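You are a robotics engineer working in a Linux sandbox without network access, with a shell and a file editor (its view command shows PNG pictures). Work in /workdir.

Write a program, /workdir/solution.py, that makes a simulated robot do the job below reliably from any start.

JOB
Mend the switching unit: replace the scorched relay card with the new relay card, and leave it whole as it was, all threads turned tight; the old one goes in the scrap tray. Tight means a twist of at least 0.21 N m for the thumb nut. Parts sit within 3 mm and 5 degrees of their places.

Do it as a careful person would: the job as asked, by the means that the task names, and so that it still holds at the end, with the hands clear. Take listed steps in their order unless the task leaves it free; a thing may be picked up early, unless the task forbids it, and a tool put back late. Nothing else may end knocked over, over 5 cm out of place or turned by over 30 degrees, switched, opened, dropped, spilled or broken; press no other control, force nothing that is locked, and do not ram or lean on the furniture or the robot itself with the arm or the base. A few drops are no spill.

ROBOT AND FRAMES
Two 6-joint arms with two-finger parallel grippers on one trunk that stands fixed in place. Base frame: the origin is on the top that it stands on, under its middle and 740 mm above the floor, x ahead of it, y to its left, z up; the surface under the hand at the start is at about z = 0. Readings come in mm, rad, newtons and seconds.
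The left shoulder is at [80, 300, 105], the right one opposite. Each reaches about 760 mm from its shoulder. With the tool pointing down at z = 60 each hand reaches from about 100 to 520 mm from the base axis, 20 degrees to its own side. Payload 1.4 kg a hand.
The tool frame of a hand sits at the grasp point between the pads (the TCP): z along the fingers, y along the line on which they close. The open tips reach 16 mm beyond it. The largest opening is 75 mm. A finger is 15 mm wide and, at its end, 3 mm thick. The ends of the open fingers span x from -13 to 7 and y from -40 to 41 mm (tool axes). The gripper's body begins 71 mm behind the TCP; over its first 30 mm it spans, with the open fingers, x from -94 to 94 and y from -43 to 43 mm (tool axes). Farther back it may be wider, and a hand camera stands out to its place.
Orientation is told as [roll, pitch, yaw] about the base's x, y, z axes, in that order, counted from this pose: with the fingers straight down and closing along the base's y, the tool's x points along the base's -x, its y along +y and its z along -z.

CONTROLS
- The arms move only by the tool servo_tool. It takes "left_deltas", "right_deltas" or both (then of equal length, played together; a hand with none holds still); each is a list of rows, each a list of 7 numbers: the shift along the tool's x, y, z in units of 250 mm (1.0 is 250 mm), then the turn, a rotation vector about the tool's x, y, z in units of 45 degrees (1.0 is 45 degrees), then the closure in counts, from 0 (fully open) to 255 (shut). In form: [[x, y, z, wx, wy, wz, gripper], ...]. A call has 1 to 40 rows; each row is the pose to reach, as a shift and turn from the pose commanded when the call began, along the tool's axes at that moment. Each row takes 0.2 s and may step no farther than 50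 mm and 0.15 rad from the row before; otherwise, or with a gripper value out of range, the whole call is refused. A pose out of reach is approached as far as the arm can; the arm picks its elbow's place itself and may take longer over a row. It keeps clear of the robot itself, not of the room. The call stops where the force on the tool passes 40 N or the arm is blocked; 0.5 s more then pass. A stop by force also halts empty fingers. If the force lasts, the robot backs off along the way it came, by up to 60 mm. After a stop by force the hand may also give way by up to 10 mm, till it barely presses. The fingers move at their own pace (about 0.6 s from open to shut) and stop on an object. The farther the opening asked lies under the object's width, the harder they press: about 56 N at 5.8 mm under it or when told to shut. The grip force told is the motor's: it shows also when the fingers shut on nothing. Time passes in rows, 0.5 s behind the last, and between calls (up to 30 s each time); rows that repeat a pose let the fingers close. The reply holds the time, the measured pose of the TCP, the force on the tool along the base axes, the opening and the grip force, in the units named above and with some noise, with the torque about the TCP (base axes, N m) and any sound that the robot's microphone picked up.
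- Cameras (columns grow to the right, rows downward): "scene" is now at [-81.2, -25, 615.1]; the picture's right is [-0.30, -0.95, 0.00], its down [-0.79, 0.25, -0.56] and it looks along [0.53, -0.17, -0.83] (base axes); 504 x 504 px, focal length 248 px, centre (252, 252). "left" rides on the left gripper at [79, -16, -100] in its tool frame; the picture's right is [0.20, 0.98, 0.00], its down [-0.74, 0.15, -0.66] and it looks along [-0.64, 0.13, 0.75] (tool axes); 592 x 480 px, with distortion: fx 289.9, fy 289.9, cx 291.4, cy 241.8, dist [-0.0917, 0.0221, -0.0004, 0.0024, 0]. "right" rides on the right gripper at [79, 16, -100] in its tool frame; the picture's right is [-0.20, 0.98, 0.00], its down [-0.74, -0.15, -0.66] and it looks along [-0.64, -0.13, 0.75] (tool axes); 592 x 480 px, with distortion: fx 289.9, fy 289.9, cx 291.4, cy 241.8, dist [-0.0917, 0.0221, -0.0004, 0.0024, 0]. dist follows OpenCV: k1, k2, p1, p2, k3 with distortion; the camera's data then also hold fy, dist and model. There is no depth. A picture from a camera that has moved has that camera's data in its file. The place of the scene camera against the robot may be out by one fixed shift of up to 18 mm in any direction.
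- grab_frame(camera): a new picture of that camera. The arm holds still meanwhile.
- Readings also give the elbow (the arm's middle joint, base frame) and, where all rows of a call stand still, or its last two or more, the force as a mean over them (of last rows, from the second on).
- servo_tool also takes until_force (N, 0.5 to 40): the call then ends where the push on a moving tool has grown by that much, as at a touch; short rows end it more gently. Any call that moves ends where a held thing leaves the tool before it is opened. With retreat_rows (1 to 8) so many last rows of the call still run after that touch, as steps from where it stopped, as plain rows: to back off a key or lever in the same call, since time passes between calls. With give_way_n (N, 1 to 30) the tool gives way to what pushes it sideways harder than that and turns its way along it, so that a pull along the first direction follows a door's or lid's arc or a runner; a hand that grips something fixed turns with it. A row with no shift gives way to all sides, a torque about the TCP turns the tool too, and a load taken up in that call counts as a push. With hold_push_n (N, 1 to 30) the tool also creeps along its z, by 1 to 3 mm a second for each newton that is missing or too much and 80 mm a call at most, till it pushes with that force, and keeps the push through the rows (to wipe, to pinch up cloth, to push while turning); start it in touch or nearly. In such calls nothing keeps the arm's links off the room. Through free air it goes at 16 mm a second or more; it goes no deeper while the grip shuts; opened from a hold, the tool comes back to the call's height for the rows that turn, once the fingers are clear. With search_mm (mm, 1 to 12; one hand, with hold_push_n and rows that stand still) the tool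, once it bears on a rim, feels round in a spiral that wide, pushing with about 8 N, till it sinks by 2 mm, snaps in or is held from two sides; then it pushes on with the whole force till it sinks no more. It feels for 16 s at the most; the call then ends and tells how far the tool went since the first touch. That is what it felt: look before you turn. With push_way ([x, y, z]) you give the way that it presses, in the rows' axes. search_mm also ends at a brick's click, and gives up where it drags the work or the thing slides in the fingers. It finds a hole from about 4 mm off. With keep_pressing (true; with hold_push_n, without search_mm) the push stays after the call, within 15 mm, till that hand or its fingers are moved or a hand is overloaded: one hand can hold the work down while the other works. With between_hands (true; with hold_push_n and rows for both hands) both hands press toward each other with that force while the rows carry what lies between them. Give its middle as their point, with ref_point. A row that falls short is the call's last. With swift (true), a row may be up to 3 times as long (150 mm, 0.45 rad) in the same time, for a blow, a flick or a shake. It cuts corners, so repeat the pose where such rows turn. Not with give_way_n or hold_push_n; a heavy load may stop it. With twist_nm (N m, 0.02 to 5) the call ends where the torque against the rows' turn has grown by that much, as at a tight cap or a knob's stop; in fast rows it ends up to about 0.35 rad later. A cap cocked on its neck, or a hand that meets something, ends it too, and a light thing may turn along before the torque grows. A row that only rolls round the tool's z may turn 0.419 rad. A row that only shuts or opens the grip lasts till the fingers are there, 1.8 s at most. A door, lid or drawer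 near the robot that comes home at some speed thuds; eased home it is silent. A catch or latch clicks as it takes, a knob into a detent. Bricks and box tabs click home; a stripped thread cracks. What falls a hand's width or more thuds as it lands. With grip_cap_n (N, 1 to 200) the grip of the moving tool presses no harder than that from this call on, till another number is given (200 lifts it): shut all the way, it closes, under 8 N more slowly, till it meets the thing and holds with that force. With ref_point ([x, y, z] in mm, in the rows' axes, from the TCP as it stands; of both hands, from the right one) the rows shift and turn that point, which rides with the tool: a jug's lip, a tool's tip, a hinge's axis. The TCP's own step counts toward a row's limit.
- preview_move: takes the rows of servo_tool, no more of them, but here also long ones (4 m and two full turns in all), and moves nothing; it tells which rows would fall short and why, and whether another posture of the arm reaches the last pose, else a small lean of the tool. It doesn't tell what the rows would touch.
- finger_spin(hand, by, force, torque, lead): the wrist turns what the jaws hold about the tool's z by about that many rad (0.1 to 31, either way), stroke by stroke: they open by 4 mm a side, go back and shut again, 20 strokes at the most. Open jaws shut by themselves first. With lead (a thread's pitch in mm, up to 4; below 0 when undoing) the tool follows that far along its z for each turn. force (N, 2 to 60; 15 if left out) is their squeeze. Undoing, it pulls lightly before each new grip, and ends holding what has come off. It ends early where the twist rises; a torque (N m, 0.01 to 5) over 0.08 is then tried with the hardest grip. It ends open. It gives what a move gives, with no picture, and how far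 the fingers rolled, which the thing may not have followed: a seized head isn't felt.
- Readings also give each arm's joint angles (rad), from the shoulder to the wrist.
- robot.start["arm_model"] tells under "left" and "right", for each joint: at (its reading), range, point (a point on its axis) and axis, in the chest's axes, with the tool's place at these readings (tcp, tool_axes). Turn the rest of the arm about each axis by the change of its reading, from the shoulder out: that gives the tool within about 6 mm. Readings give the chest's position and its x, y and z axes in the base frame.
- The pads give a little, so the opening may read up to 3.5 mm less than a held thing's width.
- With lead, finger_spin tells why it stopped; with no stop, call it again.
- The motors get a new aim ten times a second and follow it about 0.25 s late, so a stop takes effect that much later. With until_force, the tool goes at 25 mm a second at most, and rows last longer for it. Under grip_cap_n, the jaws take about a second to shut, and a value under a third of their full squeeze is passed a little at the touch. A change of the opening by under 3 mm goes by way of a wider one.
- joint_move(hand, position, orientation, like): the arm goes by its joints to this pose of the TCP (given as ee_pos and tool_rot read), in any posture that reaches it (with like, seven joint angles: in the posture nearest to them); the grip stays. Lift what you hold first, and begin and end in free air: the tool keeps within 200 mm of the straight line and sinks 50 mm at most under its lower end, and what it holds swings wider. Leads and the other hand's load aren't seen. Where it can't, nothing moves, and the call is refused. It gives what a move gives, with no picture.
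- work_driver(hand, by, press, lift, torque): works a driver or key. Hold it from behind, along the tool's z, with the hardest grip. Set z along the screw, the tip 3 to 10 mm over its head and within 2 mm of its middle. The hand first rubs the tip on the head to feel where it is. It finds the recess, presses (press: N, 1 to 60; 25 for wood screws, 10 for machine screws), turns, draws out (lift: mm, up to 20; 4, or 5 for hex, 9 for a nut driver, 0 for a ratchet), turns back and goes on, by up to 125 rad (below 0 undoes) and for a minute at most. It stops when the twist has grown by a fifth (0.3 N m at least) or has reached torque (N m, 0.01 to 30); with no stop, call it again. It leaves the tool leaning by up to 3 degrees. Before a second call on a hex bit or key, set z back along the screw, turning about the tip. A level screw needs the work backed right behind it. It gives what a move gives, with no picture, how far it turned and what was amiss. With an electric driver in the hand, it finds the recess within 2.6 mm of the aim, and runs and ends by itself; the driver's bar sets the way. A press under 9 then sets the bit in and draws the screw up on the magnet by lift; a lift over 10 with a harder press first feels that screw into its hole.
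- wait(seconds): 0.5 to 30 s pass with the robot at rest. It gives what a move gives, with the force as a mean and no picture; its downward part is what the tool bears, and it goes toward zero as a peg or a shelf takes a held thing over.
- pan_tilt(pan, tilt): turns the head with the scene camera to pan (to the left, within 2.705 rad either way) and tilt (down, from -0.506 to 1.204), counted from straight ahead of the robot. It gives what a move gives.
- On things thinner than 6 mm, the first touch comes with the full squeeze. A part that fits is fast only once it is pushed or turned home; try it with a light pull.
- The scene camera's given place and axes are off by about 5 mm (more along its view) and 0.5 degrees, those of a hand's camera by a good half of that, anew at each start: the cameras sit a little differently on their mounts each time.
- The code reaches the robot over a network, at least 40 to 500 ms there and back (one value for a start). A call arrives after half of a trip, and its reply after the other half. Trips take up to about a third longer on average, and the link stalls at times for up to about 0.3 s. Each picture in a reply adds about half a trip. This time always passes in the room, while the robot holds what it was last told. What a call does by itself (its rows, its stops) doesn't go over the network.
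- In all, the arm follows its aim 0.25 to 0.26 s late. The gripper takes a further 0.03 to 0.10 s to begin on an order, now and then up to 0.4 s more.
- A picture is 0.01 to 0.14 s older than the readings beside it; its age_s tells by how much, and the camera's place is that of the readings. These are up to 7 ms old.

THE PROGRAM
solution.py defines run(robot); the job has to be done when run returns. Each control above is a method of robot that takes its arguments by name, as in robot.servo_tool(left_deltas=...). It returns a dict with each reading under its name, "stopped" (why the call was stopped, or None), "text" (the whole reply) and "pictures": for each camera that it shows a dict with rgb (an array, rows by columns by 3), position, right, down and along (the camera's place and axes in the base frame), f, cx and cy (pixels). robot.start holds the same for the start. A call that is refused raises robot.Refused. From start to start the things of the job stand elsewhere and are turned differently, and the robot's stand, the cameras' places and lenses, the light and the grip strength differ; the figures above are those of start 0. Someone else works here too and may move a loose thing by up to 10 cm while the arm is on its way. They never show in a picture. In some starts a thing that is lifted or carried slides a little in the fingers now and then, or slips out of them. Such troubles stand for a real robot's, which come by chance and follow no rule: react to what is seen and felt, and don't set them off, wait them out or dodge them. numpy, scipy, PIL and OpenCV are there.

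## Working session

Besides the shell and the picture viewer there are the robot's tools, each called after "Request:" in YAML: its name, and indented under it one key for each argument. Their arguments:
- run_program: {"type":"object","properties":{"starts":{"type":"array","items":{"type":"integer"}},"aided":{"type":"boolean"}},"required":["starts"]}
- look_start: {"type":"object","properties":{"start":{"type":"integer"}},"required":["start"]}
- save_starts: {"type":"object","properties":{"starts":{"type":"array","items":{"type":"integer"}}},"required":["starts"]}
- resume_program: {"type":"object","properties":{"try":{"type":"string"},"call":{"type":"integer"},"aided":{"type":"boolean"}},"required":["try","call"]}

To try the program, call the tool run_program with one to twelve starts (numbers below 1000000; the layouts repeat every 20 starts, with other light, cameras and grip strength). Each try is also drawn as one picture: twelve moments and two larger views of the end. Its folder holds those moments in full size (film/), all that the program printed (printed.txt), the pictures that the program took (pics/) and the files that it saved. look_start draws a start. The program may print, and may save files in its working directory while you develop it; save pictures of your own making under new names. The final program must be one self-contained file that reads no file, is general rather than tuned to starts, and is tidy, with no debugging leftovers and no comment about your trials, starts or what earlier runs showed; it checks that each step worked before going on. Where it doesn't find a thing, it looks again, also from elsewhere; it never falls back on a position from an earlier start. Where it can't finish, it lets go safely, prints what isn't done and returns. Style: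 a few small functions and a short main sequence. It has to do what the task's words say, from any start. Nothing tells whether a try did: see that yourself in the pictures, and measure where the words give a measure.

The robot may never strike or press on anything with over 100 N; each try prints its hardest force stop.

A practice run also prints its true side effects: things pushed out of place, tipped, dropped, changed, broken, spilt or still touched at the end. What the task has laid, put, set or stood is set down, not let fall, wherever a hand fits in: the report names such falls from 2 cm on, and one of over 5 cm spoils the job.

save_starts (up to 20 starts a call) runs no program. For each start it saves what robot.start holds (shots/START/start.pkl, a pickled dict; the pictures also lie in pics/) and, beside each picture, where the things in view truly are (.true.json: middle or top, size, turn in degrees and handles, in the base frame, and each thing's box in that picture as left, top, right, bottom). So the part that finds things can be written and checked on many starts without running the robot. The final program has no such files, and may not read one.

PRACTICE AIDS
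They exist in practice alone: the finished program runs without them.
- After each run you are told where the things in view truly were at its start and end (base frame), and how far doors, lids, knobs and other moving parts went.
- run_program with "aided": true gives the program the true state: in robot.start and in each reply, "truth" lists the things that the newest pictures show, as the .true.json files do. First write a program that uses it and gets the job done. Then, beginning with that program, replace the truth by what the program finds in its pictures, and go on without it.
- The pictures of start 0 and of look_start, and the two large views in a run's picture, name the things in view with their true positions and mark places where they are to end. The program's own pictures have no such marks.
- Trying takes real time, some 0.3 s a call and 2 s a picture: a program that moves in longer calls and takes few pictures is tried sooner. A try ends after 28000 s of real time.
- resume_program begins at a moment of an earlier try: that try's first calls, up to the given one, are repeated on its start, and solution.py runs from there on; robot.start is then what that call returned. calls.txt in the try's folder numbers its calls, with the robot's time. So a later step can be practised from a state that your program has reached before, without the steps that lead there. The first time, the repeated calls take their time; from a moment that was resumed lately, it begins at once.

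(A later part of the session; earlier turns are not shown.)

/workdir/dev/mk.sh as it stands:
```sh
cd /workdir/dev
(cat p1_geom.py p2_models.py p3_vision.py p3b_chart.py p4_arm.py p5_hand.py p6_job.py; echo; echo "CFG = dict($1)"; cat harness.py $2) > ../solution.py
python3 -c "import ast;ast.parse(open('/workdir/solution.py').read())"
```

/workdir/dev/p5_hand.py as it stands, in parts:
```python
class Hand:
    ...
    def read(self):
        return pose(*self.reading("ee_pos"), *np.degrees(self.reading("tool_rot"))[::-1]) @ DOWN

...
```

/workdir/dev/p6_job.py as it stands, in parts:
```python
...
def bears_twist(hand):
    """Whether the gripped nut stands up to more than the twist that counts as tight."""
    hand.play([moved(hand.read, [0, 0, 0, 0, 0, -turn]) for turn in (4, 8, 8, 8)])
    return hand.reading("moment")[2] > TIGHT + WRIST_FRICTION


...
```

Request:
run_program:
  starts: [176,177,178,179,180,181,182,183,184,185,186,187]

```text
start 176: the program ran to its end; ended at 1209 s after 590 calls; force stops 0; side effects: none; picture: runs/035_start176/film.png
truly, at the start (base frame, mm): relay card middle [363.0, 220.0, 20.0], turned 97.0 degrees; clear guard middle [338.0, 8.0, 68.0], turned -90.0 degrees; link plug middle [338.0, 60.0, 50.0], turned -90.0 degrees; thumb nut middle [338.0, 106.0, 79.0], turned -90.0 degrees; link plug middle [338.0, -44.0, 50.0], turned -90.0 degrees; thumb nut middle [338.0, -90.0, 79.0], turned -90.0 degrees; scorched relay card middle [338.0, 8.0, 41.0], turned -90.0 degrees; scrap tray top [276.0, -307.0, 4.0], turned -94.0 degrees; scrap tray middle [276.0, -307.0, 15.0], turned -94.0 degrees; leaflet middle [591.0, -100.0, 133.0], turned -81.0 degrees
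truly, at the end (base frame, mm): relay card middle [338.0, 8.0, 41.0], turned -90.0 degrees; clear guard middle [339.0, 7.0, 67.0], turned -90.0 degrees; link plug middle [338.0, 60.0, 50.0], turned -89.0 degrees; thumb nut middle [338.0, 106.0, 79.0], turned 22.0 degrees; link plug middle [338.0, -44.0, 50.0], turned -91.0 degrees; thumb nut middle [338.0, -90.0, 79.0], turned 12.0 degrees; scorched relay card middle [275.0, -306.0, 15.0], turned -95.0 degrees; scrap tray top [276.0, -307.0, 4.0], turned -94.0 degrees; scrap tray middle [276.0, -307.0, 15.0], turned -94.0 degrees; leaflet middle [591.0, -100.0, 133.0], turned -81.0 degrees
The switching unit is mended.
calls 590 pics 117 real 965 cpu 96 last step 16

start 177: the program ran to its end; ended at 992 s after 543 calls; force stops 0; side effects: none; picture: runs/035_start177/film.png
truly, at the start (base frame, mm): relay card middle [420.0, 272.0, 11.0], turned 95.0 degrees; clear guard middle [338.0, -42.0, 68.0], turned -90.0 degrees; link plug middle [338.0, 10.0, 50.0], turned -90.0 degrees; thumb nut middle [338.0, 56.0, 79.0], turned -90.0 degrees; link plug middle [338.0, -94.0, 50.0], turned -90.0 degrees; thumb nut middle [338.0, -140.0, 79.0], turned -90.0 degrees; scorched relay card middle [338.0, -42.0, 41.0], turned -90.0 degrees; scrap tray top [292.0, -310.0, 4.0], turned -85.0 degrees; scrap tray middle [292.0, -310.0, 15.0], turned -85.0 degrees; leaflet middle [596.0, -39.0, 133.0], turned -94.0 degrees
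truly, at the end (base frame, mm): relay card middle [338.0, -42.0, 41.0], turned -90.0 degrees; clear guard middle [338.0, -42.0, 67.0], turned -90.0 degrees; link plug middle [338.0, 10.0, 50.0], turned -90.0 degrees; thumb nut middle [338.0, 56.0, 79.0], turned 23.0 degrees; link plug middle [338.0, -94.0, 50.0], turned -90.0 degrees; thumb nut middle [338.0, -140.0, 79.0], turned 13.0 degrees; scorched relay card middle [290.0, -308.0, 15.0], turned -86.0 degrees; scrap tray top [292.0, -310.0, 4.0], turned -85.0 degrees; scrap tray middle [292.0, -310.0, 15.0], turned -85.0 degrees
The switching unit is mended.
calls 543 pics 106 real 816 cpu 68 last step 16

start 178: the program ran to its end; ended at 954 s after 582 calls; force stops 0; side effects: none; picture: runs/035_start178/film.png
truly, at the start (base frame, mm): relay card middle [330.0, 134.0, 13.0], turned -32.0 degrees; clear guard middle [288.0, -42.0, 68.0], turned -90.0 degrees; link plug middle [288.0, 10.0, 50.0], turned -90.0 degrees; thumb nut middle [288.0, 56.0, 79.0], turned -90.0 degrees; link plug middle [288.0, -94.0, 50.0], turned -90.0 degrees; thumb nut middle [288.0, -140.0, 79.0], turned -90.0 degrees; scorched relay card middle [288.0, -42.0, 41.0], turned -90.0 degrees; scrap tray top [300.0, -322.0, 4.0], turned -84.0 degrees; scrap tray middle [300.0, -322.0, 15.0], turned -84.0 degrees; leaflet middle [530.0, -123.0, 133.0], turned -92.0 degrees
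truly, at the end (base frame, mm): relay card middle [288.0, -42.0, 41.0], turned -90.0 degrees; clear guard middle [289.0, -42.0, 67.0], turned -90.0 degrees; link plug middle [288.0, 10.0, 50.0], turned -90.0 degrees; thumb nut middle [288.0, 56.0, 79.0], turned 40.0 degrees; link plug middle [288.0, -94.0, 50.0], turned -90.0 degrees; thumb nut middle [288.0, -140.0, 79.0], turned 12.0 degrees; scorched relay card middle [299.0, -323.0, 15.0], turned -84.0 degrees; scrap tray top [300.0, -322.0, 4.0], turned -84.0 degrees; scrap tray middle [300.0, -322.0, 15.0], turned -84.0 degrees; leaflet middle [530.0, -123.0, 133.0], turned -92.0 degrees
Mishap: the guard slipped out of the fingers.
The switching unit is mended.
calls 582 pics 118 real 810 cpu 76 last step 16

start 179: the program ran to its end; ended at 1004 s after 581 calls; force stops 0; side effects: none; picture: runs/035_start179/film.png
truly, at the start (base frame, mm): relay card middle [363.0, 238.0, 13.0], turned -179.0 degrees; clear guard middle [288.0, -42.0, 68.0], turned -90.0 degrees; link plug middle [288.0, 10.0, 50.0], turned -90.0 degrees; thumb nut middle [288.0, 56.0, 79.0], turned -90.0 degrees; link plug middle [288.0, -94.0, 50.0], turned -90.0 degrees; thumb nut middle [288.0, -140.0, 79.0], turned -90.0 degrees; scorched relay card middle [288.0, -42.0, 41.0], turned -90.0 degrees; scrap tray top [389.0, -363.0, 4.0], turned -94.0 degrees; scrap tray middle [389.0, -363.0, 15.0], turned -94.0 degrees; leaflet middle [519.0, -34.0, 133.0], turned -98.0 degrees
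truly, at the end (base frame, mm): relay card middle [289.0, -42.0, 41.0], turned -90.0 degrees; clear guard middle [288.0, -42.0, 67.0], turned -90.0 degrees; link plug middle [288.0, 10.0, 50.0], turned -90.0 degrees; thumb nut middle [288.0, 56.0, 79.0], turned 11.0 degrees; link plug middle [288.0, -94.0, 50.0], turned -90.0 degrees; thumb nut middle [288.0, -140.0, 79.0], turned 12.0 degrees; scorched relay card middle [389.0, -366.0, 15.0], turned -94.0 degrees; scrap tray top [389.0, -363.0, 4.0], turned -94.0 degrees; scrap tray middle [389.0, -363.0, 15.0], turned -94.0 degrees; leaflet middle [519.0, -34.0, 133.0], turned -98.0 degrees
The switching unit is mended.
calls 581 pics 114 real 824 cpu 75 last step 16

start 180: the program ran to its end; ended at 909 s after 544 calls; force stops 0; side effects: none; picture: runs/035_start180/film.png
truly, at the start (base frame, mm): relay card middle [286.0, 124.0, 18.0], turned 172.0 degrees; clear guard middle [238.0, -92.0, 68.0], turned -90.0 degrees; link plug middle [238.0, -40.0, 50.0], turned -90.0 degrees; thumb nut middle [238.0, 6.0, 79.0], turned -90.0 degrees; link plug middle [238.0, -144.0, 50.0], turned -90.0 degrees; thumb nut middle [238.0, -190.0, 79.0], turned -90.0 degrees; scorched relay card middle [238.0, -92.0, 41.0], turned -90.0 degrees; scrap tray top [285.0, -374.0, 4.0], turned -117.0 degrees; scrap tray middle [285.0, -374.0, 15.0], turned -117.0 degrees; leaflet middle [494.0, -28.0, 133.0], turned -83.0 degrees
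truly, at the end (base frame, mm): relay card middle [238.0, -92.0, 41.0], turned -90.0 degrees; clear guard middle [238.0, -92.0, 67.0], turned -90.0 degrees; link plug middle [238.0, -40.0, 50.0], turned -90.0 degrees; thumb nut middle [238.0, 6.0, 79.0], turned 12.0 degrees; link plug middle [238.0, -144.0, 50.0], turned -90.0 degrees; thumb nut middle [238.0, -190.0, 79.0], turned 10.0 degrees; scorched relay card middle [285.0, -375.0, 15.0], turned -118.0 degrees; scrap tray top [285.0, -374.0, 4.0], turned -117.0 degrees; scrap tray middle [285.0, -374.0, 15.0], turned -117.0 degrees; leaflet middle [494.0, -28.0, 133.0], turned -83.0 degrees
The switching unit is mended.
calls 544 pics 107 real 791 cpu 78 last step 16

start 181: the program ran to its end; ended at 948 s after 547 calls; force stops 0; side effects: none; picture: runs/035_start181/film.png
truly, at the start (base frame, mm): relay card middle [403.0, 280.0, 17.0], turned -56.0 degrees; clear guard middle [338.0, 8.0, 68.0], turned -90.0 degrees; link plug middle [338.0, 60.0, 50.0], turned -90.0 degrees; thumb nut middle [338.0, 106.0, 79.0], turned -90.0 degrees; link plug middle [338.0, -44.0, 50.0], turned -90.0 degrees; thumb nut middle [338.0, -90.0, 79.0], turned -90.0 degrees; scorched relay card middle [338.0, 8.0, 41.0], turned -90.0 degrees; scrap tray top [200.0, -209.0, 4.0], turned -98.0 degrees; scrap tray middle [200.0, -209.0, 15.0], turned -98.0 degrees; leaflet middle [577.0, -123.0, 133.0], turned -97.0 degrees
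truly, at the end (base frame, mm): relay card middle [338.0, 8.0, 41.0], turned -90.0 degrees; clear guard middle [338.0, 8.0, 67.0], turned -90.0 degrees; link plug middle [338.0, 60.0, 50.0], turned -90.0 degrees; thumb nut middle [338.0, 106.0, 79.0], turned 26.0 degrees; link plug middle [338.0, -44.0, 50.0], turned -90.0 degrees; thumb nut middle [338.0, -90.0, 79.0], turned -78.0 degrees; scorched relay card middle [200.0, -207.0, 15.0], turned -98.0 degrees; scrap tray top [200.0, -209.0, 4.0], turned -98.0 degrees; scrap tray middle [200.0, -209.0, 15.0], turned -98.0 degrees; leaflet middle [577.0, -123.0, 133.0], turned -97.0 degrees
The switching unit is mended.
calls 547 pics 108 real 782 cpu 68 last step 16

start 182: the program ran to its end; ended at 1002 s after 596 calls; force stops 0; side effects: none; picture: runs/035_start182/film.png
truly, at the start (base frame, mm): relay card middle [426.0, 234.0, 11.0], turned 112.0 degrees; clear guard middle [338.0, 58.0, 68.0], turned -90.0 degrees; link plug middle [338.0, 110.0, 50.0], turned -90.0 degrees; thumb nut middle [338.0, 156.0, 79.0], turned -90.0 degrees; link plug middle [338.0, 6.0, 50.0], turned -90.0 degrees; thumb nut middle [338.0, -40.0, 79.0], turned -90.0 degrees; scorched relay card middle [338.0, 58.0, 41.0], turned -90.0 degrees; scrap tray top [223.0, -201.0, 4.0], turned -72.0 degrees; scrap tray middle [223.0, -201.0, 15.0], turned -72.0 degrees; leaflet middle [618.0, 71.0, 133.0], turned -89.0 degrees
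truly, at the end (base frame, mm): relay card middle [338.0, 58.0, 41.0], turned -90.0 degrees; clear guard middle [339.0, 57.0, 67.0], turned -90.0 degrees; link plug middle [338.0, 110.0, 50.0], turned -90.0 degrees; thumb nut middle [338.0, 156.0, 79.0], turned 11.0 degrees; link plug middle [338.0, 6.0, 50.0], turned -90.0 degrees; thumb nut middle [338.0, -40.0, 79.0], turned -79.0 degrees; scorched relay card middle [221.0, -200.0, 15.0], turned -71.0 degrees; scrap tray top [223.0, -201.0, 4.0], turned -72.0 degrees; scrap tray middle [223.0, -201.0, 15.0], turned -72.0 degrees
The switching unit is mended.
calls 596 pics 119 real 849 cpu 86 last step 16

start 183: the program ran to its end; ended at 914 s after 568 calls; force stops 0; side effects: none; picture: runs/035_start183/film.png
truly, at the start (base frame, mm): relay card middle [271.0, 212.0, 13.0], turned 8.0 degrees; clear guard middle [338.0, 58.0, 68.0], turned -90.0 degrees; link plug middle [338.0, 110.0, 50.0], turned -90.0 degrees; thumb nut middle [338.0, 156.0, 79.0], turned -90.0 degrees; link plug middle [338.0, 6.0, 50.0], turned -90.0 degrees; thumb nut middle [338.0, -40.0, 79.0], turned -90.0 degrees; scorched relay card middle [338.0, 58.0, 41.0], turned -90.0 degrees; scrap tray top [247.0, -194.0, 4.0], turned -95.0 degrees; scrap tray middle [247.0, -194.0, 15.0], turned -95.0 degrees; leaflet middle [568.0, 3.0, 133.0], turned -75.0 degrees
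truly, at the end (base frame, mm): relay card middle [338.0, 58.0, 41.0], turned -90.0 degrees; clear guard middle [338.0, 57.0, 67.0], turned -90.0 degrees; link plug middle [338.0, 110.0, 50.0], turned -90.0 degrees; thumb nut middle [338.0, 156.0, 79.0], turned 160.0 degrees; link plug middle [338.0, 6.0, 50.0], turned -90.0 degrees; thumb nut middle [338.0, -40.0, 79.0], turned 40.0 degrees; scorched relay card middle [247.0, -194.0, 15.0], turned -96.0 degrees; scrap tray top [247.0, -194.0, 4.0], turned -95.0 degrees; scrap tray middle [247.0, -194.0, 15.0], turned -95.0 degrees; leaflet middle [568.0, 3.0, 133.0], turned -75.0 degrees
The switching unit is mended.
calls 568 pics 110 real 782 cpu 70 last step 16

start 184: the program ran to its end; ended at 1050 s after 551 calls; force stops 0; side effects: none; picture: runs/035_start184/film.png
truly, at the start (base frame, mm): relay card middle [296.0, 238.0, 13.0], turned 103.0 degrees; clear guard middle [238.0, -92.0, 68.0], turned -90.0 degrees; link plug middle [238.0, -40.0, 50.0], turned -90.0 degrees; thumb nut middle [238.0, 6.0, 79.0], turned -90.0 degrees; link plug middle [238.0, -144.0, 50.0], turned -90.0 degrees; thumb nut middle [238.0, -190.0, 79.0], turned -90.0 degrees; scorched relay card middle [238.0, -92.0, 41.0], turned -90.0 degrees; scrap tray middle [191.0, -411.0, 15.0], turned -92.0 degrees; leaflet middle [448.0, -72.0, 133.0], turned -100.0 degrees
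truly, at the end (base frame, mm): relay card middle [238.0, -92.0, 41.0], turned -90.0 degrees; clear guard middle [237.0, -93.0, 67.0], turned -90.0 degrees; link plug middle [238.0, -40.0, 50.0], turned -90.0 degrees; thumb nut middle [238.0, 6.0, 79.0], turned 13.0 degrees; link plug middle [238.0, -144.0, 50.0], turned -90.0 degrees; thumb nut middle [238.0, -190.0, 79.0], turned -169.0 degrees; scorched relay card middle [192.0, -412.0, 15.0], turned -92.0 degrees; scrap tray top [191.0, -411.0, 4.0], turned -92.0 degrees; scrap tray middle [191.0, -411.0, 15.0], turned -92.0 degrees; leaflet middle [448.0, -72.0, 133.0], turned -100.0 degrees
The switching unit is mended.
calls 551 pics 110 real 834 cpu 80 last step 16

start 185: the program ran to its end; ended at 948 s after 564 calls; force stops 0; side effects: none; picture: runs/035_start185/film.png
truly, at the start (base frame, mm): relay card middle [145.0, 167.0, 13.0], turned 139.0 degrees; clear guard middle [238.0, -92.0, 68.0], turned -90.0 degrees; link plug middle [238.0, -40.0, 50.0], turned -90.0 degrees; thumb nut middle [238.0, 6.0, 79.0], turned -90.0 degrees; link plug middle [238.0, -144.0, 50.0], turned -90.0 degrees; thumb nut middle [238.0, -190.0, 79.0], turned -90.0 degrees; scorched relay card middle [238.0, -92.0, 41.0], turned -90.0 degrees; scrap tray top [269.0, -361.0, 4.0], turned -115.0 degrees; scrap tray middle [269.0, -361.0, 15.0], turned -115.0 degrees; leaflet middle [467.0, 32.0, 133.0], turned -82.0 degrees
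truly, at the end (base frame, mm): relay card middle [238.0, -92.0, 41.0], turned -90.0 degrees; clear guard middle [238.0, -92.0, 67.0], turned -90.0 degrees; link plug middle [238.0, -40.0, 50.0], turned -90.0 degrees; thumb nut middle [238.0, 6.0, 79.0], turned 9.0 degrees; link plug middle [238.0, -144.0, 50.0], turned -90.0 degrees; thumb nut middle [238.0, -190.0, 79.0], turned 10.0 degrees; scorched relay card middle [268.0, -362.0, 15.0], turned -115.0 degrees; scrap tray top [269.0, -361.0, 4.0], turned -115.0 degrees; scrap tray middle [269.0, -361.0, 15.0], turned -115.0 degrees; leaflet middle [467.0, 32.0, 133.0], turned -82.0 degrees
The switching unit is mended.
calls 564 pics 111 real 924 cpu 137 last step 16

start 186: the program ran to its end; ended at 987 s after 559 calls; force stops 0; side effects: none; picture: runs/035_start186/film.png
truly, at the start (base frame, mm): relay card middle [266.0, 337.0, 13.0], turned 109.0 degrees; clear guard middle [338.0, 58.0, 68.0], turned -90.0 degrees; link plug middle [338.0, 110.0, 50.0], turned -90.0 degrees; thumb nut middle [338.0, 156.0, 79.0], turned -90.0 degrees; link plug middle [338.0, 6.0, 50.0], turned -90.0 degrees; thumb nut middle [338.0, -40.0, 79.0], turned -90.0 degrees; scorched relay card middle [338.0, 58.0, 41.0], turned -90.0 degrees; scrap tray top [357.0, -264.0, 4.0], turned -96.0 degrees; scrap tray middle [357.0, -264.0, 15.0], turned -96.0 degrees; leaflet middle [602.0, 38.0, 133.0], turned -90.0 degrees
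truly, at the end (base frame, mm): relay card middle [338.0, 58.0, 41.0], turned -90.0 degrees; clear guard middle [337.0, 59.0, 67.0], turned -90.0 degrees; link plug middle [338.0, 110.0, 50.0], turned -90.0 degrees; thumb nut middle [338.0, 156.0, 79.0], turned 10.0 degrees; link plug middle [338.0, 6.0, 50.0], turned -90.0 degrees; thumb nut middle [338.0, -40.0, 79.0], turned 34.0 degrees; scorched relay card middle [357.0, -264.0, 15.0], turned -96.0 degrees; scrap tray top [357.0, -264.0, 4.0], turned -96.0 degrees; scrap tray middle [357.0, -264.0, 15.0], turned -96.0 degrees
The switching unit is mended.
calls 559 pics 109 real 823 cpu 70 last step 16

start 187: the program ran to its end; ended at 1052 s after 546 calls; force stops 0; side effects: none; picture: runs/035_start187/film.png
truly, at the start (base frame, mm): relay card middle [299.0, 432.0, 17.0], turned -144.0 degrees; clear guard middle [338.0, 108.0, 68.0], turned -90.0 degrees; link plug middle [338.0, 160.0, 50.0], turned -90.0 degrees; thumb nut middle [338.0, 206.0, 79.0], turned -90.0 degrees; link plug middle [338.0, 56.0, 50.0], turned -90.0 degrees; thumb nut middle [338.0, 10.0, 79.0], turned -90.0 degrees; scorched relay card middle [338.0, 108.0, 41.0], turned -90.0 degrees; scrap tray top [332.0, -217.0, 4.0], turned -97.0 degrees; scrap tray middle [332.0, -217.0, 15.0], turned -97.0 degrees; leaflet middle [545.0, 100.0, 133.0], turned -85.0 degrees
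truly, at the end (base frame, mm): relay card middle [337.0, 108.0, 41.0], turned -90.0 degrees; clear guard middle [337.0, 109.0, 67.0], turned -90.0 degrees; link plug middle [338.0, 160.0, 50.0], turned -90.0 degrees; thumb nut middle [338.0, 206.0, 79.0], turned 41.0 degrees; link plug middle [338.0, 56.0, 50.0], turned -90.0 degrees; thumb nut middle [338.0, 10.0, 79.0], turned 161.0 degrees; scorched relay card middle [331.0, -218.0, 15.0], turned -97.0 degrees; scrap tray top [332.0, -217.0, 4.0], turned -97.0 degrees; scrap tray middle [332.0, -217.0, 15.0], turned -97.0 degrees
The switching unit is mended.
calls 546 pics 104 real 832 cpu 75 last step 16
```

```bash
cd /workdir/dev; cat > t39.py <<'E'
import re,glob,sys,numpy as np
for d in sorted(glob.glob('/workdir/runs/%s_*'%sys.argv[1])):
    txt=open(d+'/dev.txt').read(); steps=re.split(r'==== step ',txt)[1:]; out=''
    for st in steps:
        n=int(st.split()[0])
        if n in (4,5): out+=' u%d'%len(re.findall(r'jaws<grip_nut',st))
        if n in range(10,16): out+=' |%d: p%d e%d'%(n,len(re.findall(r' move<press_home',st)),len(re.findall(r' press_home<\S* 15 ',st)))
        if n in (14,15):
            free=[float(x) for x in re.findall(r' screw_on<persist \d+ .*Mz (\S+) op \S+ *\n',st)]
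            out+=' s%d free%.2f T%s'%(len(re.findall(r'jaws<grip_nut',st)),max(free) if free else 9,re.findall(r' bears_twist.*Mz (\S+)',st))
    print(d[-3:],out,'S%d'%txt.count('SEARCH'),set(re.findall(r'op [\d.]+ ([a-z][^\n;(]{3,25})',txt))-{'stopped in row %d '%k for k in range(41)} if len(sys.argv)>2 else '')
E
python3 t39.py 035; grep -h "op [0-9.]* [a-zA-Z\[]" ../runs/035_*/dev.txt | sed 's/.* op [0-9.]* //; s/[0-9.]\+/N/g' | cut -c1-90 | sort | uniq -c;  awk '/step 15/{p=1} p' ../runs/035_start176/dev.txt | grep "screw_on \|bears" | grep -v "<screw_on.*op 4\|PIC" | sed 's/  */ /g' | cut -c1-230 | tail -6
```

```text
176  u11 u11 |10: p1 e0 |11: p1 e1 |12: p1 e0 |13: p1 e1 |14: p1 e0 s11 free0.14 T['0.45'] |15: p2 e1 s11 free0.13 T['0.49'] S0 
177  u11 u11 |10: p1 e0 |11: p1 e0 |12: p1 e0 |13: p1 e0 |14: p1 e0 s11 free0.12 T['0.48'] |15: p1 e0 s11 free0.12 T['0.39'] S0 
178  u11 u11 |10: p1 e0 |11: p1 e0 |12: p1 e0 |13: p1 e0 |14: p1 e0 s11 free0.13 T['0.46'] |15: p1 e0 s11 free0.13 T['0.64'] S1 
179  u11 u11 |10: p1 e0 |11: p1 e0 |12: p1 e0 |13: p1 e0 |14: p1 e0 s11 free0.12 T['0.43'] |15: p2 e1 s11 free0.12 T['0.37'] S1 
180  u11 u11 |10: p1 e0 |11: p1 e0 |12: p1 e0 |13: p1 e0 |14: p1 e0 s11 free0.11 T['0.52'] |15: p1 e0 s11 free0.12 T['0.42'] S0 
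181  u11 u11 |10: p1 e0 |11: p1 e0 |12: p1 e0 |13: p1 e0 |14: p1 e0 s11 free0.15 T['0.47'] |15: p1 e0 s11 free0.12 T['0.48'] S0 
182  u11 u11 |10: p1 e0 |11: p1 e0 |12: p1 e0 |13: p1 e0 |14: p1 e0 s11 free0.11 T['0.54'] |15: p2 e1 s11 free0.14 T['0.51'] S0 
183  u11 u11 |10: p1 e0 |11: p1 e0 |12: p1 e0 |13: p1 e0 |14: p1 e0 s11 free0.12 T['0.5'] |15: p1 e0 s11 free0.14 T['0.46'] S0 
184  u11 u11 |10: p1 e0 |11: p1 e0 |12: p1 e0 |13: p1 e0 |14: p2 e1 s11 free0.14 T['0.46'] |15: p1 e0 s11 free0.14 T['0.53'] S0 
185  u11 u11 |10: p1 e0 |11: p1 e0 |12: p1 e0 |13: p1 e0 |14: p1 e0 s11 free0.15 T['0.5'] |15: p1 e0 s11 free0.11 T['0.48'] S0 
186  u11 u11 |10: p1 e0 |11: p1 e0 |12: p1 e0 |13: p1 e0 |14: p1 e0 s11 free0.14 T['0.54'] |15: p1 e0 s11 free0.16 T['0.43'] S0 
187  u11 u11 |10: p1 e0 |11: p1 e0 |12: p1 e0 |13: p1 e0 |14: p1 e0 s11 free0.15 T['0.45'] |15: p1 e0 s11 free0.15 T['0.42'] S0 
     24 pop 
     24 snap 
563 t1136 R jaws<grip_nut<screw_on 1 [345.2 -83.1 94. -0.7 -0.1 142.3] F [-1.2, -2.3, -0.8] Mz 0.0 op 27.4 
567 t1145 R jaws<grip_nut<screw_on 1 [344.9 -82.7 92.1 -0.3 0. 142.4] F [-0.2, -3.6, 0.9] Mz 0.06 op 28.7 
571 t1154 R jaws<grip_nut<screw_on 1 [345.8 -83.5 92.5 -0.4 -0.3 142.1] F [-0.3, -0.1, 0.3] Mz 0.03 op 28.2 
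575 t1168 R jaws<grip_nut<screw_on 1 [345.6 -83. 91.1 -0.5 -0.1 142.2] F [1.2, -0.2, -0.2] Mz 0.06 op 27.3 
580 t1182 R jaws<grip_nut<screw_on 1 [345.6 -82.9 91.4 -0.3 -0. 142.2] F [0.1, -1.1, -0.2] Mz -0.05 op 28.7 
582 t1188 R bears_twist<screw_on 4 [346. -84.4 92.3 -0.3 0.3 61.4] F [-2.3, -0.3, -0.1] Mz 0.49 op 28.7 
```

```bash
cd /workdir/dev; sh mk.sh "anydrop=[(4,5,7,8,11,12,14,15)]"
```

```text
(no output)
```

Request:
run_program:
  starts: [188,189,190,191,192,193,194,195,196,197,198,200]
  aided: true

```text
start 188: the program ran to its end; ended at 1118 s after 575 calls; force stops 0; side effects: none; picture: runs/036_start188/film.png
truly, at the start (base frame, mm): relay card middle [264.0, 292.0, 13.0], turned -165.0 degrees; clear guard middle [338.0, 108.0, 68.0], turned -90.0 degrees; link plug middle [338.0, 160.0, 50.0], turned -90.0 degrees; thumb nut middle [338.0, 206.0, 79.0], turned -90.0 degrees; link plug middle [338.0, 56.0, 50.0], turned -90.0 degrees; thumb nut middle [338.0, 10.0, 79.0], turned -90.0 degrees; scorched relay card middle [338.0, 108.0, 41.0], turned -90.0 degrees; scrap tray top [265.0, -210.0, 4.0], turned -86.0 degrees; scrap tray middle [265.0, -210.0, 15.0], turned -86.0 degrees; leaflet middle [572.0, 53.0, 133.0], turned -94.0 degrees
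truly, at the end (base frame, mm): relay card middle [339.0, 108.0, 41.0], turned -90.0 degrees; clear guard middle [338.0, 108.0, 67.0], turned -90.0 degrees; link plug middle [338.0, 160.0, 50.0], turned -90.0 degrees; thumb nut middle [338.0, 206.0, 79.0], turned 25.0 degrees; link plug middle [338.0, 56.0, 50.0], turned -90.0 degrees; thumb nut middle [338.0, 10.0, 79.0], turned -5.0 degrees; scorched relay card middle [265.0, -213.0, 15.0], turned -86.0 degrees; scrap tray top [265.0, -210.0, 4.0], turned -86.0 degrees; scrap tray middle [265.0, -210.0, 15.0], turned -86.0 degrees; leaflet middle [572.0, 53.0, 133.0], turned -94.0 degrees
Mishap: the left link plug slipped out of the fingers.
The switching unit is mended.
calls 575 pics 112 real 945 cpu 79 last step 16

start 189: the program ran to its end; ended at 800 s after 257 calls; force stops 1, the hardest at 40 N; side effects: none; picture: runs/036_start189/film.png
truly, at the start (base frame, mm): relay card middle [242.0, 345.0, 14.0], turned 73.0 degrees; clear guard middle [288.0, 8.0, 68.0], turned -90.0 degrees; link plug middle [288.0, 60.0, 50.0], turned -90.0 degrees; thumb nut middle [288.0, 106.0, 79.0], turned -90.0 degrees; link plug middle [288.0, -44.0, 50.0], turned -90.0 degrees; thumb nut middle [288.0, -90.0, 79.0], turned -90.0 degrees; scorched relay card middle [288.0, 8.0, 41.0], turned -90.0 degrees; scrap tray top [256.0, -299.0, 4.0], turned -110.0 degrees; scrap tray middle [256.0, -299.0, 15.0], turned -110.0 degrees; leaflet middle [503.0, 46.0, 133.0], turned -97.0 degrees
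truly, at the end (base frame, mm): relay card middle [242.0, 345.0, 14.0], turned 73.0 degrees; clear guard middle [177.0, 11.0, 4.0], turned -90.0 degrees; link plug middle [313.0, 100.0, 43.0], turned -81.0 degrees; thumb nut middle [212.0, 179.0, 8.0], turned 50.0 degrees; link plug middle [288.0, -44.0, 50.0], turned -90.0 degrees; thumb nut middle [208.0, -157.0, 8.0], turned 67.0 degrees; scorched relay card middle [288.0, 8.0, 41.0], turned -90.0 degrees; scrap tray top [256.0, -299.0, 4.0], turned -110.0 degrees; scrap tray middle [256.0, -299.0, 15.0], turned -110.0 degrees; leaflet middle [503.0, 46.0, 133.0], turned -97.0 degrees
Mishap: the left link plug slipped out of the fingers.
Mishap: the left hand was held up on its way.
Mishap: the left hand was held up on its way.
Mishap: the right hand was held up on its way.
Mishap: there is no safe way to move the left link plug.
Mishap: there is no safe way to move the left link plug.
Mishap: the left hand was held up on its way.
Mishap: the right hand was held up on its way.
Not done: taking off the left link plug; taking off the right link plug; scrapping the scorched relay card; putting in the new relay card; putting in the left link plug; putting in the right link plug; putting in the guard; screwing on the left thumb nut; screwing on the right thumb nut; finding the unit, the tray and the new card
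calls 257 pics 50 real 1326 cpu 518 last step 7

start 190: the program ran to its end; ended at 1202 s after 632 calls; force stops 0; side effects: none; picture: runs/036_start190/film.png
truly, at the start (base frame, mm): relay card middle [414.0, 264.0, 11.0], turned 44.0 degrees; clear guard middle [338.0, 58.0, 68.0], turned -90.0 degrees; link plug middle [338.0, 110.0, 50.0], turned -90.0 degrees; thumb nut middle [338.0, 156.0, 79.0], turned -90.0 degrees; link plug middle [338.0, 6.0, 50.0], turned -90.0 degrees; thumb nut middle [338.0, -40.0, 79.0], turned -90.0 degrees; scorched relay card middle [338.0, 58.0, 41.0], turned -90.0 degrees; scrap tray top [245.0, -184.0, 4.0], turned -92.0 degrees; scrap tray middle [245.0, -184.0, 15.0], turned -92.0 degrees; leaflet middle [606.0, 74.0, 133.0], turned -88.0 degrees
truly, at the end (base frame, mm): relay card middle [337.0, 58.0, 41.0], turned -90.0 degrees; clear guard middle [337.0, 59.0, 67.0], turned -90.0 degrees; link plug middle [338.0, 110.0, 50.0], turned -90.0 degrees; thumb nut middle [338.0, 156.0, 79.0], turned 10.0 degrees; link plug middle [338.0, 6.0, 50.0], turned -90.0 degrees; thumb nut middle [338.0, -40.0, 79.0], turned -168.0 degrees; scorched relay card middle [246.0, -183.0, 15.0], turned -92.0 degrees; scrap tray top [245.0, -184.0, 4.0], turned -92.0 degrees; scrap tray middle [245.0, -184.0, 15.0], turned -92.0 degrees
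Mishap: the left link plug slipped out of the fingers.
Mishap: the left link plug is no longer where it was.
Mishap: the left link plug is no longer where it was.
The switching unit is mended.
calls 632 pics 131 real 1113 cpu 120 last step 16

start 191: the program ran to its end; ended at 1280 s after 631 calls; force stops 0; side effects: none; picture: runs/036_start191/film.png
truly, at the start (base frame, mm): relay card middle [206.0, 112.0, 18.0], turned -163.0 degrees; clear guard middle [238.0, -92.0, 68.0], turned -90.0 degrees; link plug middle [238.0, -40.0, 50.0], turned -90.0 degrees; thumb nut middle [238.0, 6.0, 79.0], turned -90.0 degrees; link plug middle [238.0, -144.0, 50.0], turned -90.0 degrees; thumb nut middle [238.0, -190.0, 79.0], turned -90.0 degrees; scorched relay card middle [238.0, -92.0, 41.0], turned -90.0 degrees; scrap tray top [309.0, -384.0, 4.0], turned -71.0 degrees; scrap tray middle [309.0, -384.0, 15.0], turned -71.0 degrees; leaflet middle [476.0, -29.0, 133.0], turned -75.0 degrees
truly, at the end (base frame, mm): relay card middle [238.0, -92.0, 41.0], turned -90.0 degrees; clear guard middle [238.0, -91.0, 67.0], turned -90.0 degrees; link plug middle [238.0, -40.0, 50.0], turned -90.0 degrees; thumb nut middle [238.0, 6.0, 79.0], turned 11.0 degrees; link plug middle [238.0, -144.0, 50.0], turned -90.0 degrees; thumb nut middle [238.0, -190.0, 79.0], turned 25.0 degrees; scorched relay card middle [309.0, -384.0, 15.0], turned 108.0 degrees; scrap tray top [309.0, -384.0, 4.0], turned -71.0 degrees; scrap tray middle [309.0, -384.0, 15.0], turned -71.0 degrees; leaflet middle [476.0, -29.0, 133.0], turned -75.0 degrees
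Mishap: the left link plug slipped out of the fingers.
Mishap: the new relay card slipped out of the fingers.
Mishap: the guard slipped out of the fingers.
The switching unit is mended.
calls 631 pics 128 real 1203 cpu 171 last step 16

start 192: the program ran to its end; ended at 965 s after 593 calls; force stops 0; side effects: none; picture: runs/036_start192/film.png
truly, at the start (base frame, mm): relay card middle [330.0, 309.0, 17.0], turned 151.0 degrees; clear guard middle [338.0, -42.0, 68.0], turned -90.0 degrees; link plug middle [338.0, 10.0, 50.0], turned -90.0 degrees; thumb nut middle [338.0, 56.0, 79.0], turned -90.0 degrees; link plug middle [338.0, -94.0, 50.0], turned -90.0 degrees; thumb nut middle [338.0, -140.0, 79.0], turned -90.0 degrees; scorched relay card middle [338.0, -42.0, 41.0], turned -90.0 degrees; scrap tray top [259.0, -326.0, 4.0], turned -73.0 degrees; scrap tray middle [259.0, -326.0, 15.0], turned -73.0 degrees; leaflet middle [574.0, -87.0, 133.0], turned -87.0 degrees
truly, at the end (base frame, mm): relay card middle [338.0, -42.0, 41.0], turned -90.0 degrees; clear guard middle [338.0, -43.0, 67.0], turned -90.0 degrees; link plug middle [338.0, 10.0, 50.0], turned -90.0 degrees; thumb nut middle [338.0, 56.0, 79.0], turned 40.0 degrees; link plug middle [338.0, -94.0, 50.0], turned -90.0 degrees; thumb nut middle [338.0, -140.0, 79.0], turned 13.0 degrees; scorched relay card middle [259.0, -327.0, 15.0], turned -73.0 degrees; scrap tray top [259.0, -326.0, 4.0], turned -73.0 degrees; scrap tray middle [259.0, -326.0, 15.0], turned -73.0 degrees; leaflet middle [574.0, -87.0, 133.0], turned -87.0 degrees
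Mishap: the left thumb nut slipped out of the fingers.
The switching unit is mended.
calls 593 pics 120 real 954 cpu 100 last step 16

start 193: the program ran to its end; ended at 1044 s after 603 calls; force stops 0; side effects: none; picture: runs/036_start193/film.png
truly, at the start (base frame, mm): relay card middle [277.0, 339.0, 17.0], turned 153.0 degrees; clear guard middle [338.0, 8.0, 68.0], turned -90.0 degrees; link plug middle [338.0, 60.0, 50.0], turned -90.0 degrees; thumb nut middle [338.0, 106.0, 79.0], turned -90.0 degrees; link plug middle [338.0, -44.0, 50.0], turned -90.0 degrees; thumb nut middle [338.0, -90.0, 79.0], turned -90.0 degrees; scorched relay card middle [338.0, 8.0, 41.0], turned -90.0 degrees; scrap tray top [404.0, -255.0, 4.0], turned -83.0 degrees; scrap tray middle [404.0, -255.0, 15.0], turned -83.0 degrees; leaflet middle [610.0, -33.0, 133.0], turned -96.0 degrees
truly, at the end (base frame, mm): relay card middle [338.0, 8.0, 41.0], turned -90.0 degrees; clear guard middle [339.0, 9.0, 67.0], turned -90.0 degrees; link plug middle [338.0, 60.0, 50.0], turned -90.0 degrees; thumb nut middle [338.0, 106.0, 79.0], turned 13.0 degrees; link plug middle [338.0, -44.0, 50.0], turned -90.0 degrees; thumb nut middle [338.0, -90.0, 79.0], turned 11.0 degrees; scorched relay card middle [402.0, -255.0, 15.0], turned -84.0 degrees; scrap tray top [404.0, -255.0, 4.0], turned -83.0 degrees; scrap tray middle [404.0, -255.0, 15.0], turned -83.0 degrees
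Mishap: the left thumb nut slipped out of the fingers.
The switching unit is mended.
calls 603 pics 120 real 1086 cpu 126 last step 16

start 194: the program ran to its end; ended at 1313 s after 651 calls; force stops 1, the hardest at 42 N; side effects: none; picture: runs/036_start194/film.png
truly, at the start (base frame, mm): relay card middle [350.0, 271.0, 17.0], turned -9.0 degrees; clear guard middle [288.0, 58.0, 68.0], turned -90.0 degrees; link plug middle [288.0, 110.0, 50.0], turned -90.0 degrees; thumb nut middle [288.0, 156.0, 79.0], turned -90.0 degrees; link plug middle [288.0, 6.0, 50.0], turned -90.0 degrees; thumb nut middle [288.0, -40.0, 79.0], turned -90.0 degrees; scorched relay card middle [288.0, 58.0, 41.0], turned -90.0 degrees; scrap tray top [220.0, -243.0, 4.0], turned -95.0 degrees; scrap tray middle [220.0, -243.0, 15.0], turned -95.0 degrees; leaflet middle [509.0, -3.0, 133.0], turned -89.0 degrees
truly, at the end (base frame, mm): relay card middle [288.0, 59.0, 41.0], turned -90.0 degrees; clear guard middle [288.0, 58.0, 67.0], turned -90.0 degrees; link plug middle [288.0, 110.0, 50.0], turned -90.0 degrees; thumb nut middle [288.0, 156.0, 79.0], turned 13.0 degrees; link plug middle [288.0, 6.0, 50.0], turned 90.0 degrees; thumb nut middle [288.0, -40.0, 79.0], turned -4.0 degrees; scorched relay card middle [219.0, -242.0, 15.0], turned -95.0 degrees; scrap tray top [220.0, -243.0, 4.0], turned -95.0 degrees; scrap tray middle [220.0, -243.0, 15.0], turned -95.0 degrees; leaflet middle [509.0, -3.0, 133.0], turned -89.0 degrees
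Mishap: the right link plug slipped out of the fingers.
Mishap: the right hand was held up on its way.
The switching unit is mended.
calls 651 pics 132 real 1283 cpu 196 last step 16

start 195: the program ran to its end; ended at 924 s after 577 calls; force stops 0; side effects: none; picture: runs/036_start195/film.png
truly, at the start (base frame, mm): relay card middle [392.0, 357.0, 18.0], turned -166.0 degrees; clear guard middle [338.0, 58.0, 68.0], turned -90.0 degrees; link plug middle [338.0, 110.0, 50.0], turned -90.0 degrees; thumb nut middle [338.0, 156.0, 79.0], turned -90.0 degrees; link plug middle [338.0, 6.0, 50.0], turned -90.0 degrees; thumb nut middle [338.0, -40.0, 79.0], turned -90.0 degrees; scorched relay card middle [338.0, 58.0, 41.0], turned -90.0 degrees; scrap tray top [211.0, -208.0, 4.0], turned -93.0 degrees; scrap tray middle [211.0, -208.0, 15.0], turned -93.0 degrees; leaflet middle [571.0, 67.0, 133.0], turned -73.0 degrees
truly, at the end (base frame, mm): relay card middle [338.0, 58.0, 41.0], turned -90.0 degrees; clear guard middle [338.0, 59.0, 67.0], turned -90.0 degrees; link plug middle [338.0, 110.0, 50.0], turned -90.0 degrees; thumb nut middle [338.0, 156.0, 79.0], turned 9.0 degrees; link plug middle [338.0, 6.0, 50.0], turned -90.0 degrees; thumb nut middle [338.0, -40.0, 79.0], turned -94.0 degrees; scorched relay card middle [211.0, -209.0, 15.0], turned -94.0 degrees; scrap tray top [211.0, -208.0, 4.0], turned -93.0 degrees; scrap tray middle [211.0, -208.0, 15.0], turned -93.0 degrees
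Mishap: the left hand did not get hold of the new relay card.
Mishap: the left thumb nut slipped out of the fingers.
The switching unit is mended.
calls 577 pics 114 real 890 cpu 85 last step 16

start 196: the program ran to its end; ended at 1107 s after 601 calls; force stops 0; side effects: none; picture: runs/036_start196/film.png
truly, at the start (base frame, mm): relay card middle [363.0, 220.0, 20.0], turned 97.0 degrees; clear guard middle [338.0, 8.0, 68.0], turned -90.0 degrees; link plug middle [338.0, 60.0, 50.0], turned -90.0 degrees; thumb nut middle [338.0, 106.0, 79.0], turned -90.0 degrees; link plug middle [338.0, -44.0, 50.0], turned -90.0 degrees; thumb nut middle [338.0, -90.0, 79.0], turned -90.0 degrees; scorched relay card middle [338.0, 8.0, 41.0], turned -90.0 degrees; scrap tray top [276.0, -307.0, 4.0], turned -94.0 degrees; scrap tray middle [276.0, -307.0, 15.0], turned -94.0 degrees; leaflet middle [591.0, -100.0, 133.0], turned -81.0 degrees
truly, at the end (base frame, mm): relay card middle [338.0, 8.0, 41.0], turned -90.0 degrees; clear guard middle [338.0, 9.0, 67.0], turned -90.0 degrees; link plug middle [338.0, 60.0, 50.0], turned -90.0 degrees; thumb nut middle [338.0, 106.0, 79.0], turned 27.0 degrees; link plug middle [338.0, -44.0, 50.0], turned -90.0 degrees; thumb nut middle [338.0, -90.0, 79.0], turned -3.0 degrees; scorched relay card middle [275.0, -308.0, 15.0], turned -94.0 degrees; scrap tray top [276.0, -307.0, 4.0], turned -94.0 degrees; scrap tray middle [276.0, -307.0, 15.0], turned -94.0 degrees; leaflet middle [591.0, -100.0, 133.0], turned -81.0 degrees
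Mishap: the right thumb nut slipped out of the fingers.
Mishap: the right thumb nut is no longer where it was.
The switching unit is mended.
calls 601 pics 125 real 1104 cpu 151 last step 16

start 197: the program ran to its end; ended at 957 s after 587 calls; force stops 0; side effects: none; picture: runs/036_start197/film.png
truly, at the start (base frame, mm): relay card middle [420.0, 272.0, 11.0], turned 95.0 degrees; clear guard middle [338.0, -42.0, 68.0], turned -90.0 degrees; link plug middle [338.0, 10.0, 50.0], turned -90.0 degrees; thumb nut middle [338.0, 56.0, 79.0], turned -90.0 degrees; link plug middle [338.0, -94.0, 50.0], turned -90.0 degrees; thumb nut middle [338.0, -140.0, 79.0], turned -90.0 degrees; scorched relay card middle [338.0, -42.0, 41.0], turned -90.0 degrees; scrap tray top [292.0, -310.0, 4.0], turned -85.0 degrees; scrap tray middle [292.0, -310.0, 15.0], turned -85.0 degrees; leaflet middle [596.0, -39.0, 133.0], turned -94.0 degrees
truly, at the end (base frame, mm): relay card middle [338.0, -42.0, 41.0], turned -90.0 degrees; clear guard middle [337.0, -42.0, 67.0], turned -90.0 degrees; link plug middle [338.0, 10.0, 50.0], turned -90.0 degrees; thumb nut middle [338.0, 56.0, 79.0], turned -140.0 degrees; link plug middle [338.0, -94.0, 50.0], turned -90.0 degrees; thumb nut middle [338.0, -140.0, 79.0], turned 15.0 degrees; scorched relay card middle [291.0, -309.0, 15.0], turned -86.0 degrees; scrap tray top [292.0, -310.0, 4.0], turned -85.0 degrees; scrap tray middle [292.0, -310.0, 15.0], turned -85.0 degrees
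Mishap: the left thumb nut slipped out of the fingers.
The switching unit is mended.
calls 587 pics 109 real 856 cpu 77 last step 16

start 198: the program ran to its end; ended at 1014 s after 567 calls; force stops 0; side effects: none; picture: runs/036_start198/film.png
truly, at the start (base frame, mm): relay card middle [330.0, 134.0, 13.0], turned -32.0 degrees; clear guard middle [288.0, -42.0, 68.0], turned -90.0 degrees; link plug middle [288.0, 10.0, 50.0], turned -90.0 degrees; thumb nut middle [288.0, 56.0, 79.0], turned -90.0 degrees; link plug middle [288.0, -94.0, 50.0], turned -90.0 degrees; thumb nut middle [288.0, -140.0, 79.0], turned -90.0 degrees; scorched relay card middle [288.0, -42.0, 41.0], turned -90.0 degrees; scrap tray top [300.0, -322.0, 4.0], turned -84.0 degrees; scrap tray middle [300.0, -322.0, 15.0], turned -84.0 degrees; leaflet middle [530.0, -123.0, 133.0], turned -92.0 degrees
truly, at the end (base frame, mm): relay card middle [288.0, -42.0, 41.0], turned -90.0 degrees; clear guard middle [289.0, -42.0, 67.0], turned -90.0 degrees; link plug middle [288.0, 10.0, 50.0], turned -90.0 degrees; thumb nut middle [288.0, 56.0, 79.0], turned -5.0 degrees; link plug middle [288.0, -94.0, 50.0], turned -90.0 degrees; thumb nut middle [288.0, -140.0, 79.0], turned 10.0 degrees; scorched relay card middle [300.0, -323.0, 15.0], turned -84.0 degrees; scrap tray top [300.0, -322.0, 4.0], turned -84.0 degrees; scrap tray middle [300.0, -322.0, 15.0], turned -84.0 degrees; leaflet middle [530.0, -123.0, 133.0], turned -92.0 degrees
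Mishap: the right thumb nut slipped out of the fingers.
The switching unit is mended.
calls 567 pics 109 real 902 cpu 80 last step 16

start 200: the program ran to its end; ended at 691 s after 240 calls; force stops 0; side effects: none; picture: runs/036_start200/film.png
truly, at the start (base frame, mm): relay card middle [286.0, 124.0, 18.0], turned 172.0 degrees; clear guard middle [238.0, -92.0, 68.0], turned -90.0 degrees; link plug middle [238.0, -40.0, 50.0], turned -90.0 degrees; thumb nut middle [238.0, 6.0, 79.0], turned -90.0 degrees; link plug middle [238.0, -144.0, 50.0], turned -90.0 degrees; thumb nut middle [238.0, -190.0, 79.0], turned -90.0 degrees; scorched relay card middle [238.0, -92.0, 41.0], turned -90.0 degrees; scrap tray top [285.0, -374.0, 4.0], turned -117.0 degrees; scrap tray middle [285.0, -374.0, 15.0], turned -117.0 degrees; leaflet middle [494.0, -28.0, 133.0], turned -83.0 degrees
truly, at the end (base frame, mm): relay card middle [286.0, 124.0, 18.0], turned 172.0 degrees; clear guard middle [238.0, -92.0, 68.0], turned -90.0 degrees; link plug middle [238.0, -40.0, 50.0], turned -90.0 degrees; thumb nut middle [241.0, 5.0, 88.0], turned 53.0 degrees; link plug middle [238.0, -144.0, 50.0], turned -90.0 degrees; thumb nut middle [238.0, -190.0, 79.0], turned -90.0 degrees; scorched relay card middle [238.0, -92.0, 41.0], turned -90.0 degrees; scrap tray top [285.0, -374.0, 4.0], turned -117.0 degrees; scrap tray middle [285.0, -374.0, 15.0], turned -117.0 degrees; leaflet middle [494.0, -28.0, 133.0], turned -83.0 degrees
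Mishap: the left thumb nut slipped out of the fingers.
Mishap: the left thumb nut is no longer where it was.
Mishap: the left thumb nut is no longer where it was.
Mishap: the left thumb nut is no longer where it was.
Mishap: the left thumb nut is no longer where it was.
Mishap: the left thumb nut is no longer where it was.
Mishap: the left thumb nut is no longer where it was.
Mishap: the left thumb nut is no longer where it was.
Not done: taking off the left thumb nut; taking off the right thumb nut; taking off the guard; taking off the left link plug; taking off the right link plug; scrapping the scorched relay card; putting in the new relay card; putting in the left link plug; putting in the right link plug; putting in the guard; screwing on the left thumb nut; screwing on the right thumb nut; finding the unit, the tray and the new card
calls 240 pics 66 real 856 cpu 174 last step 4
```

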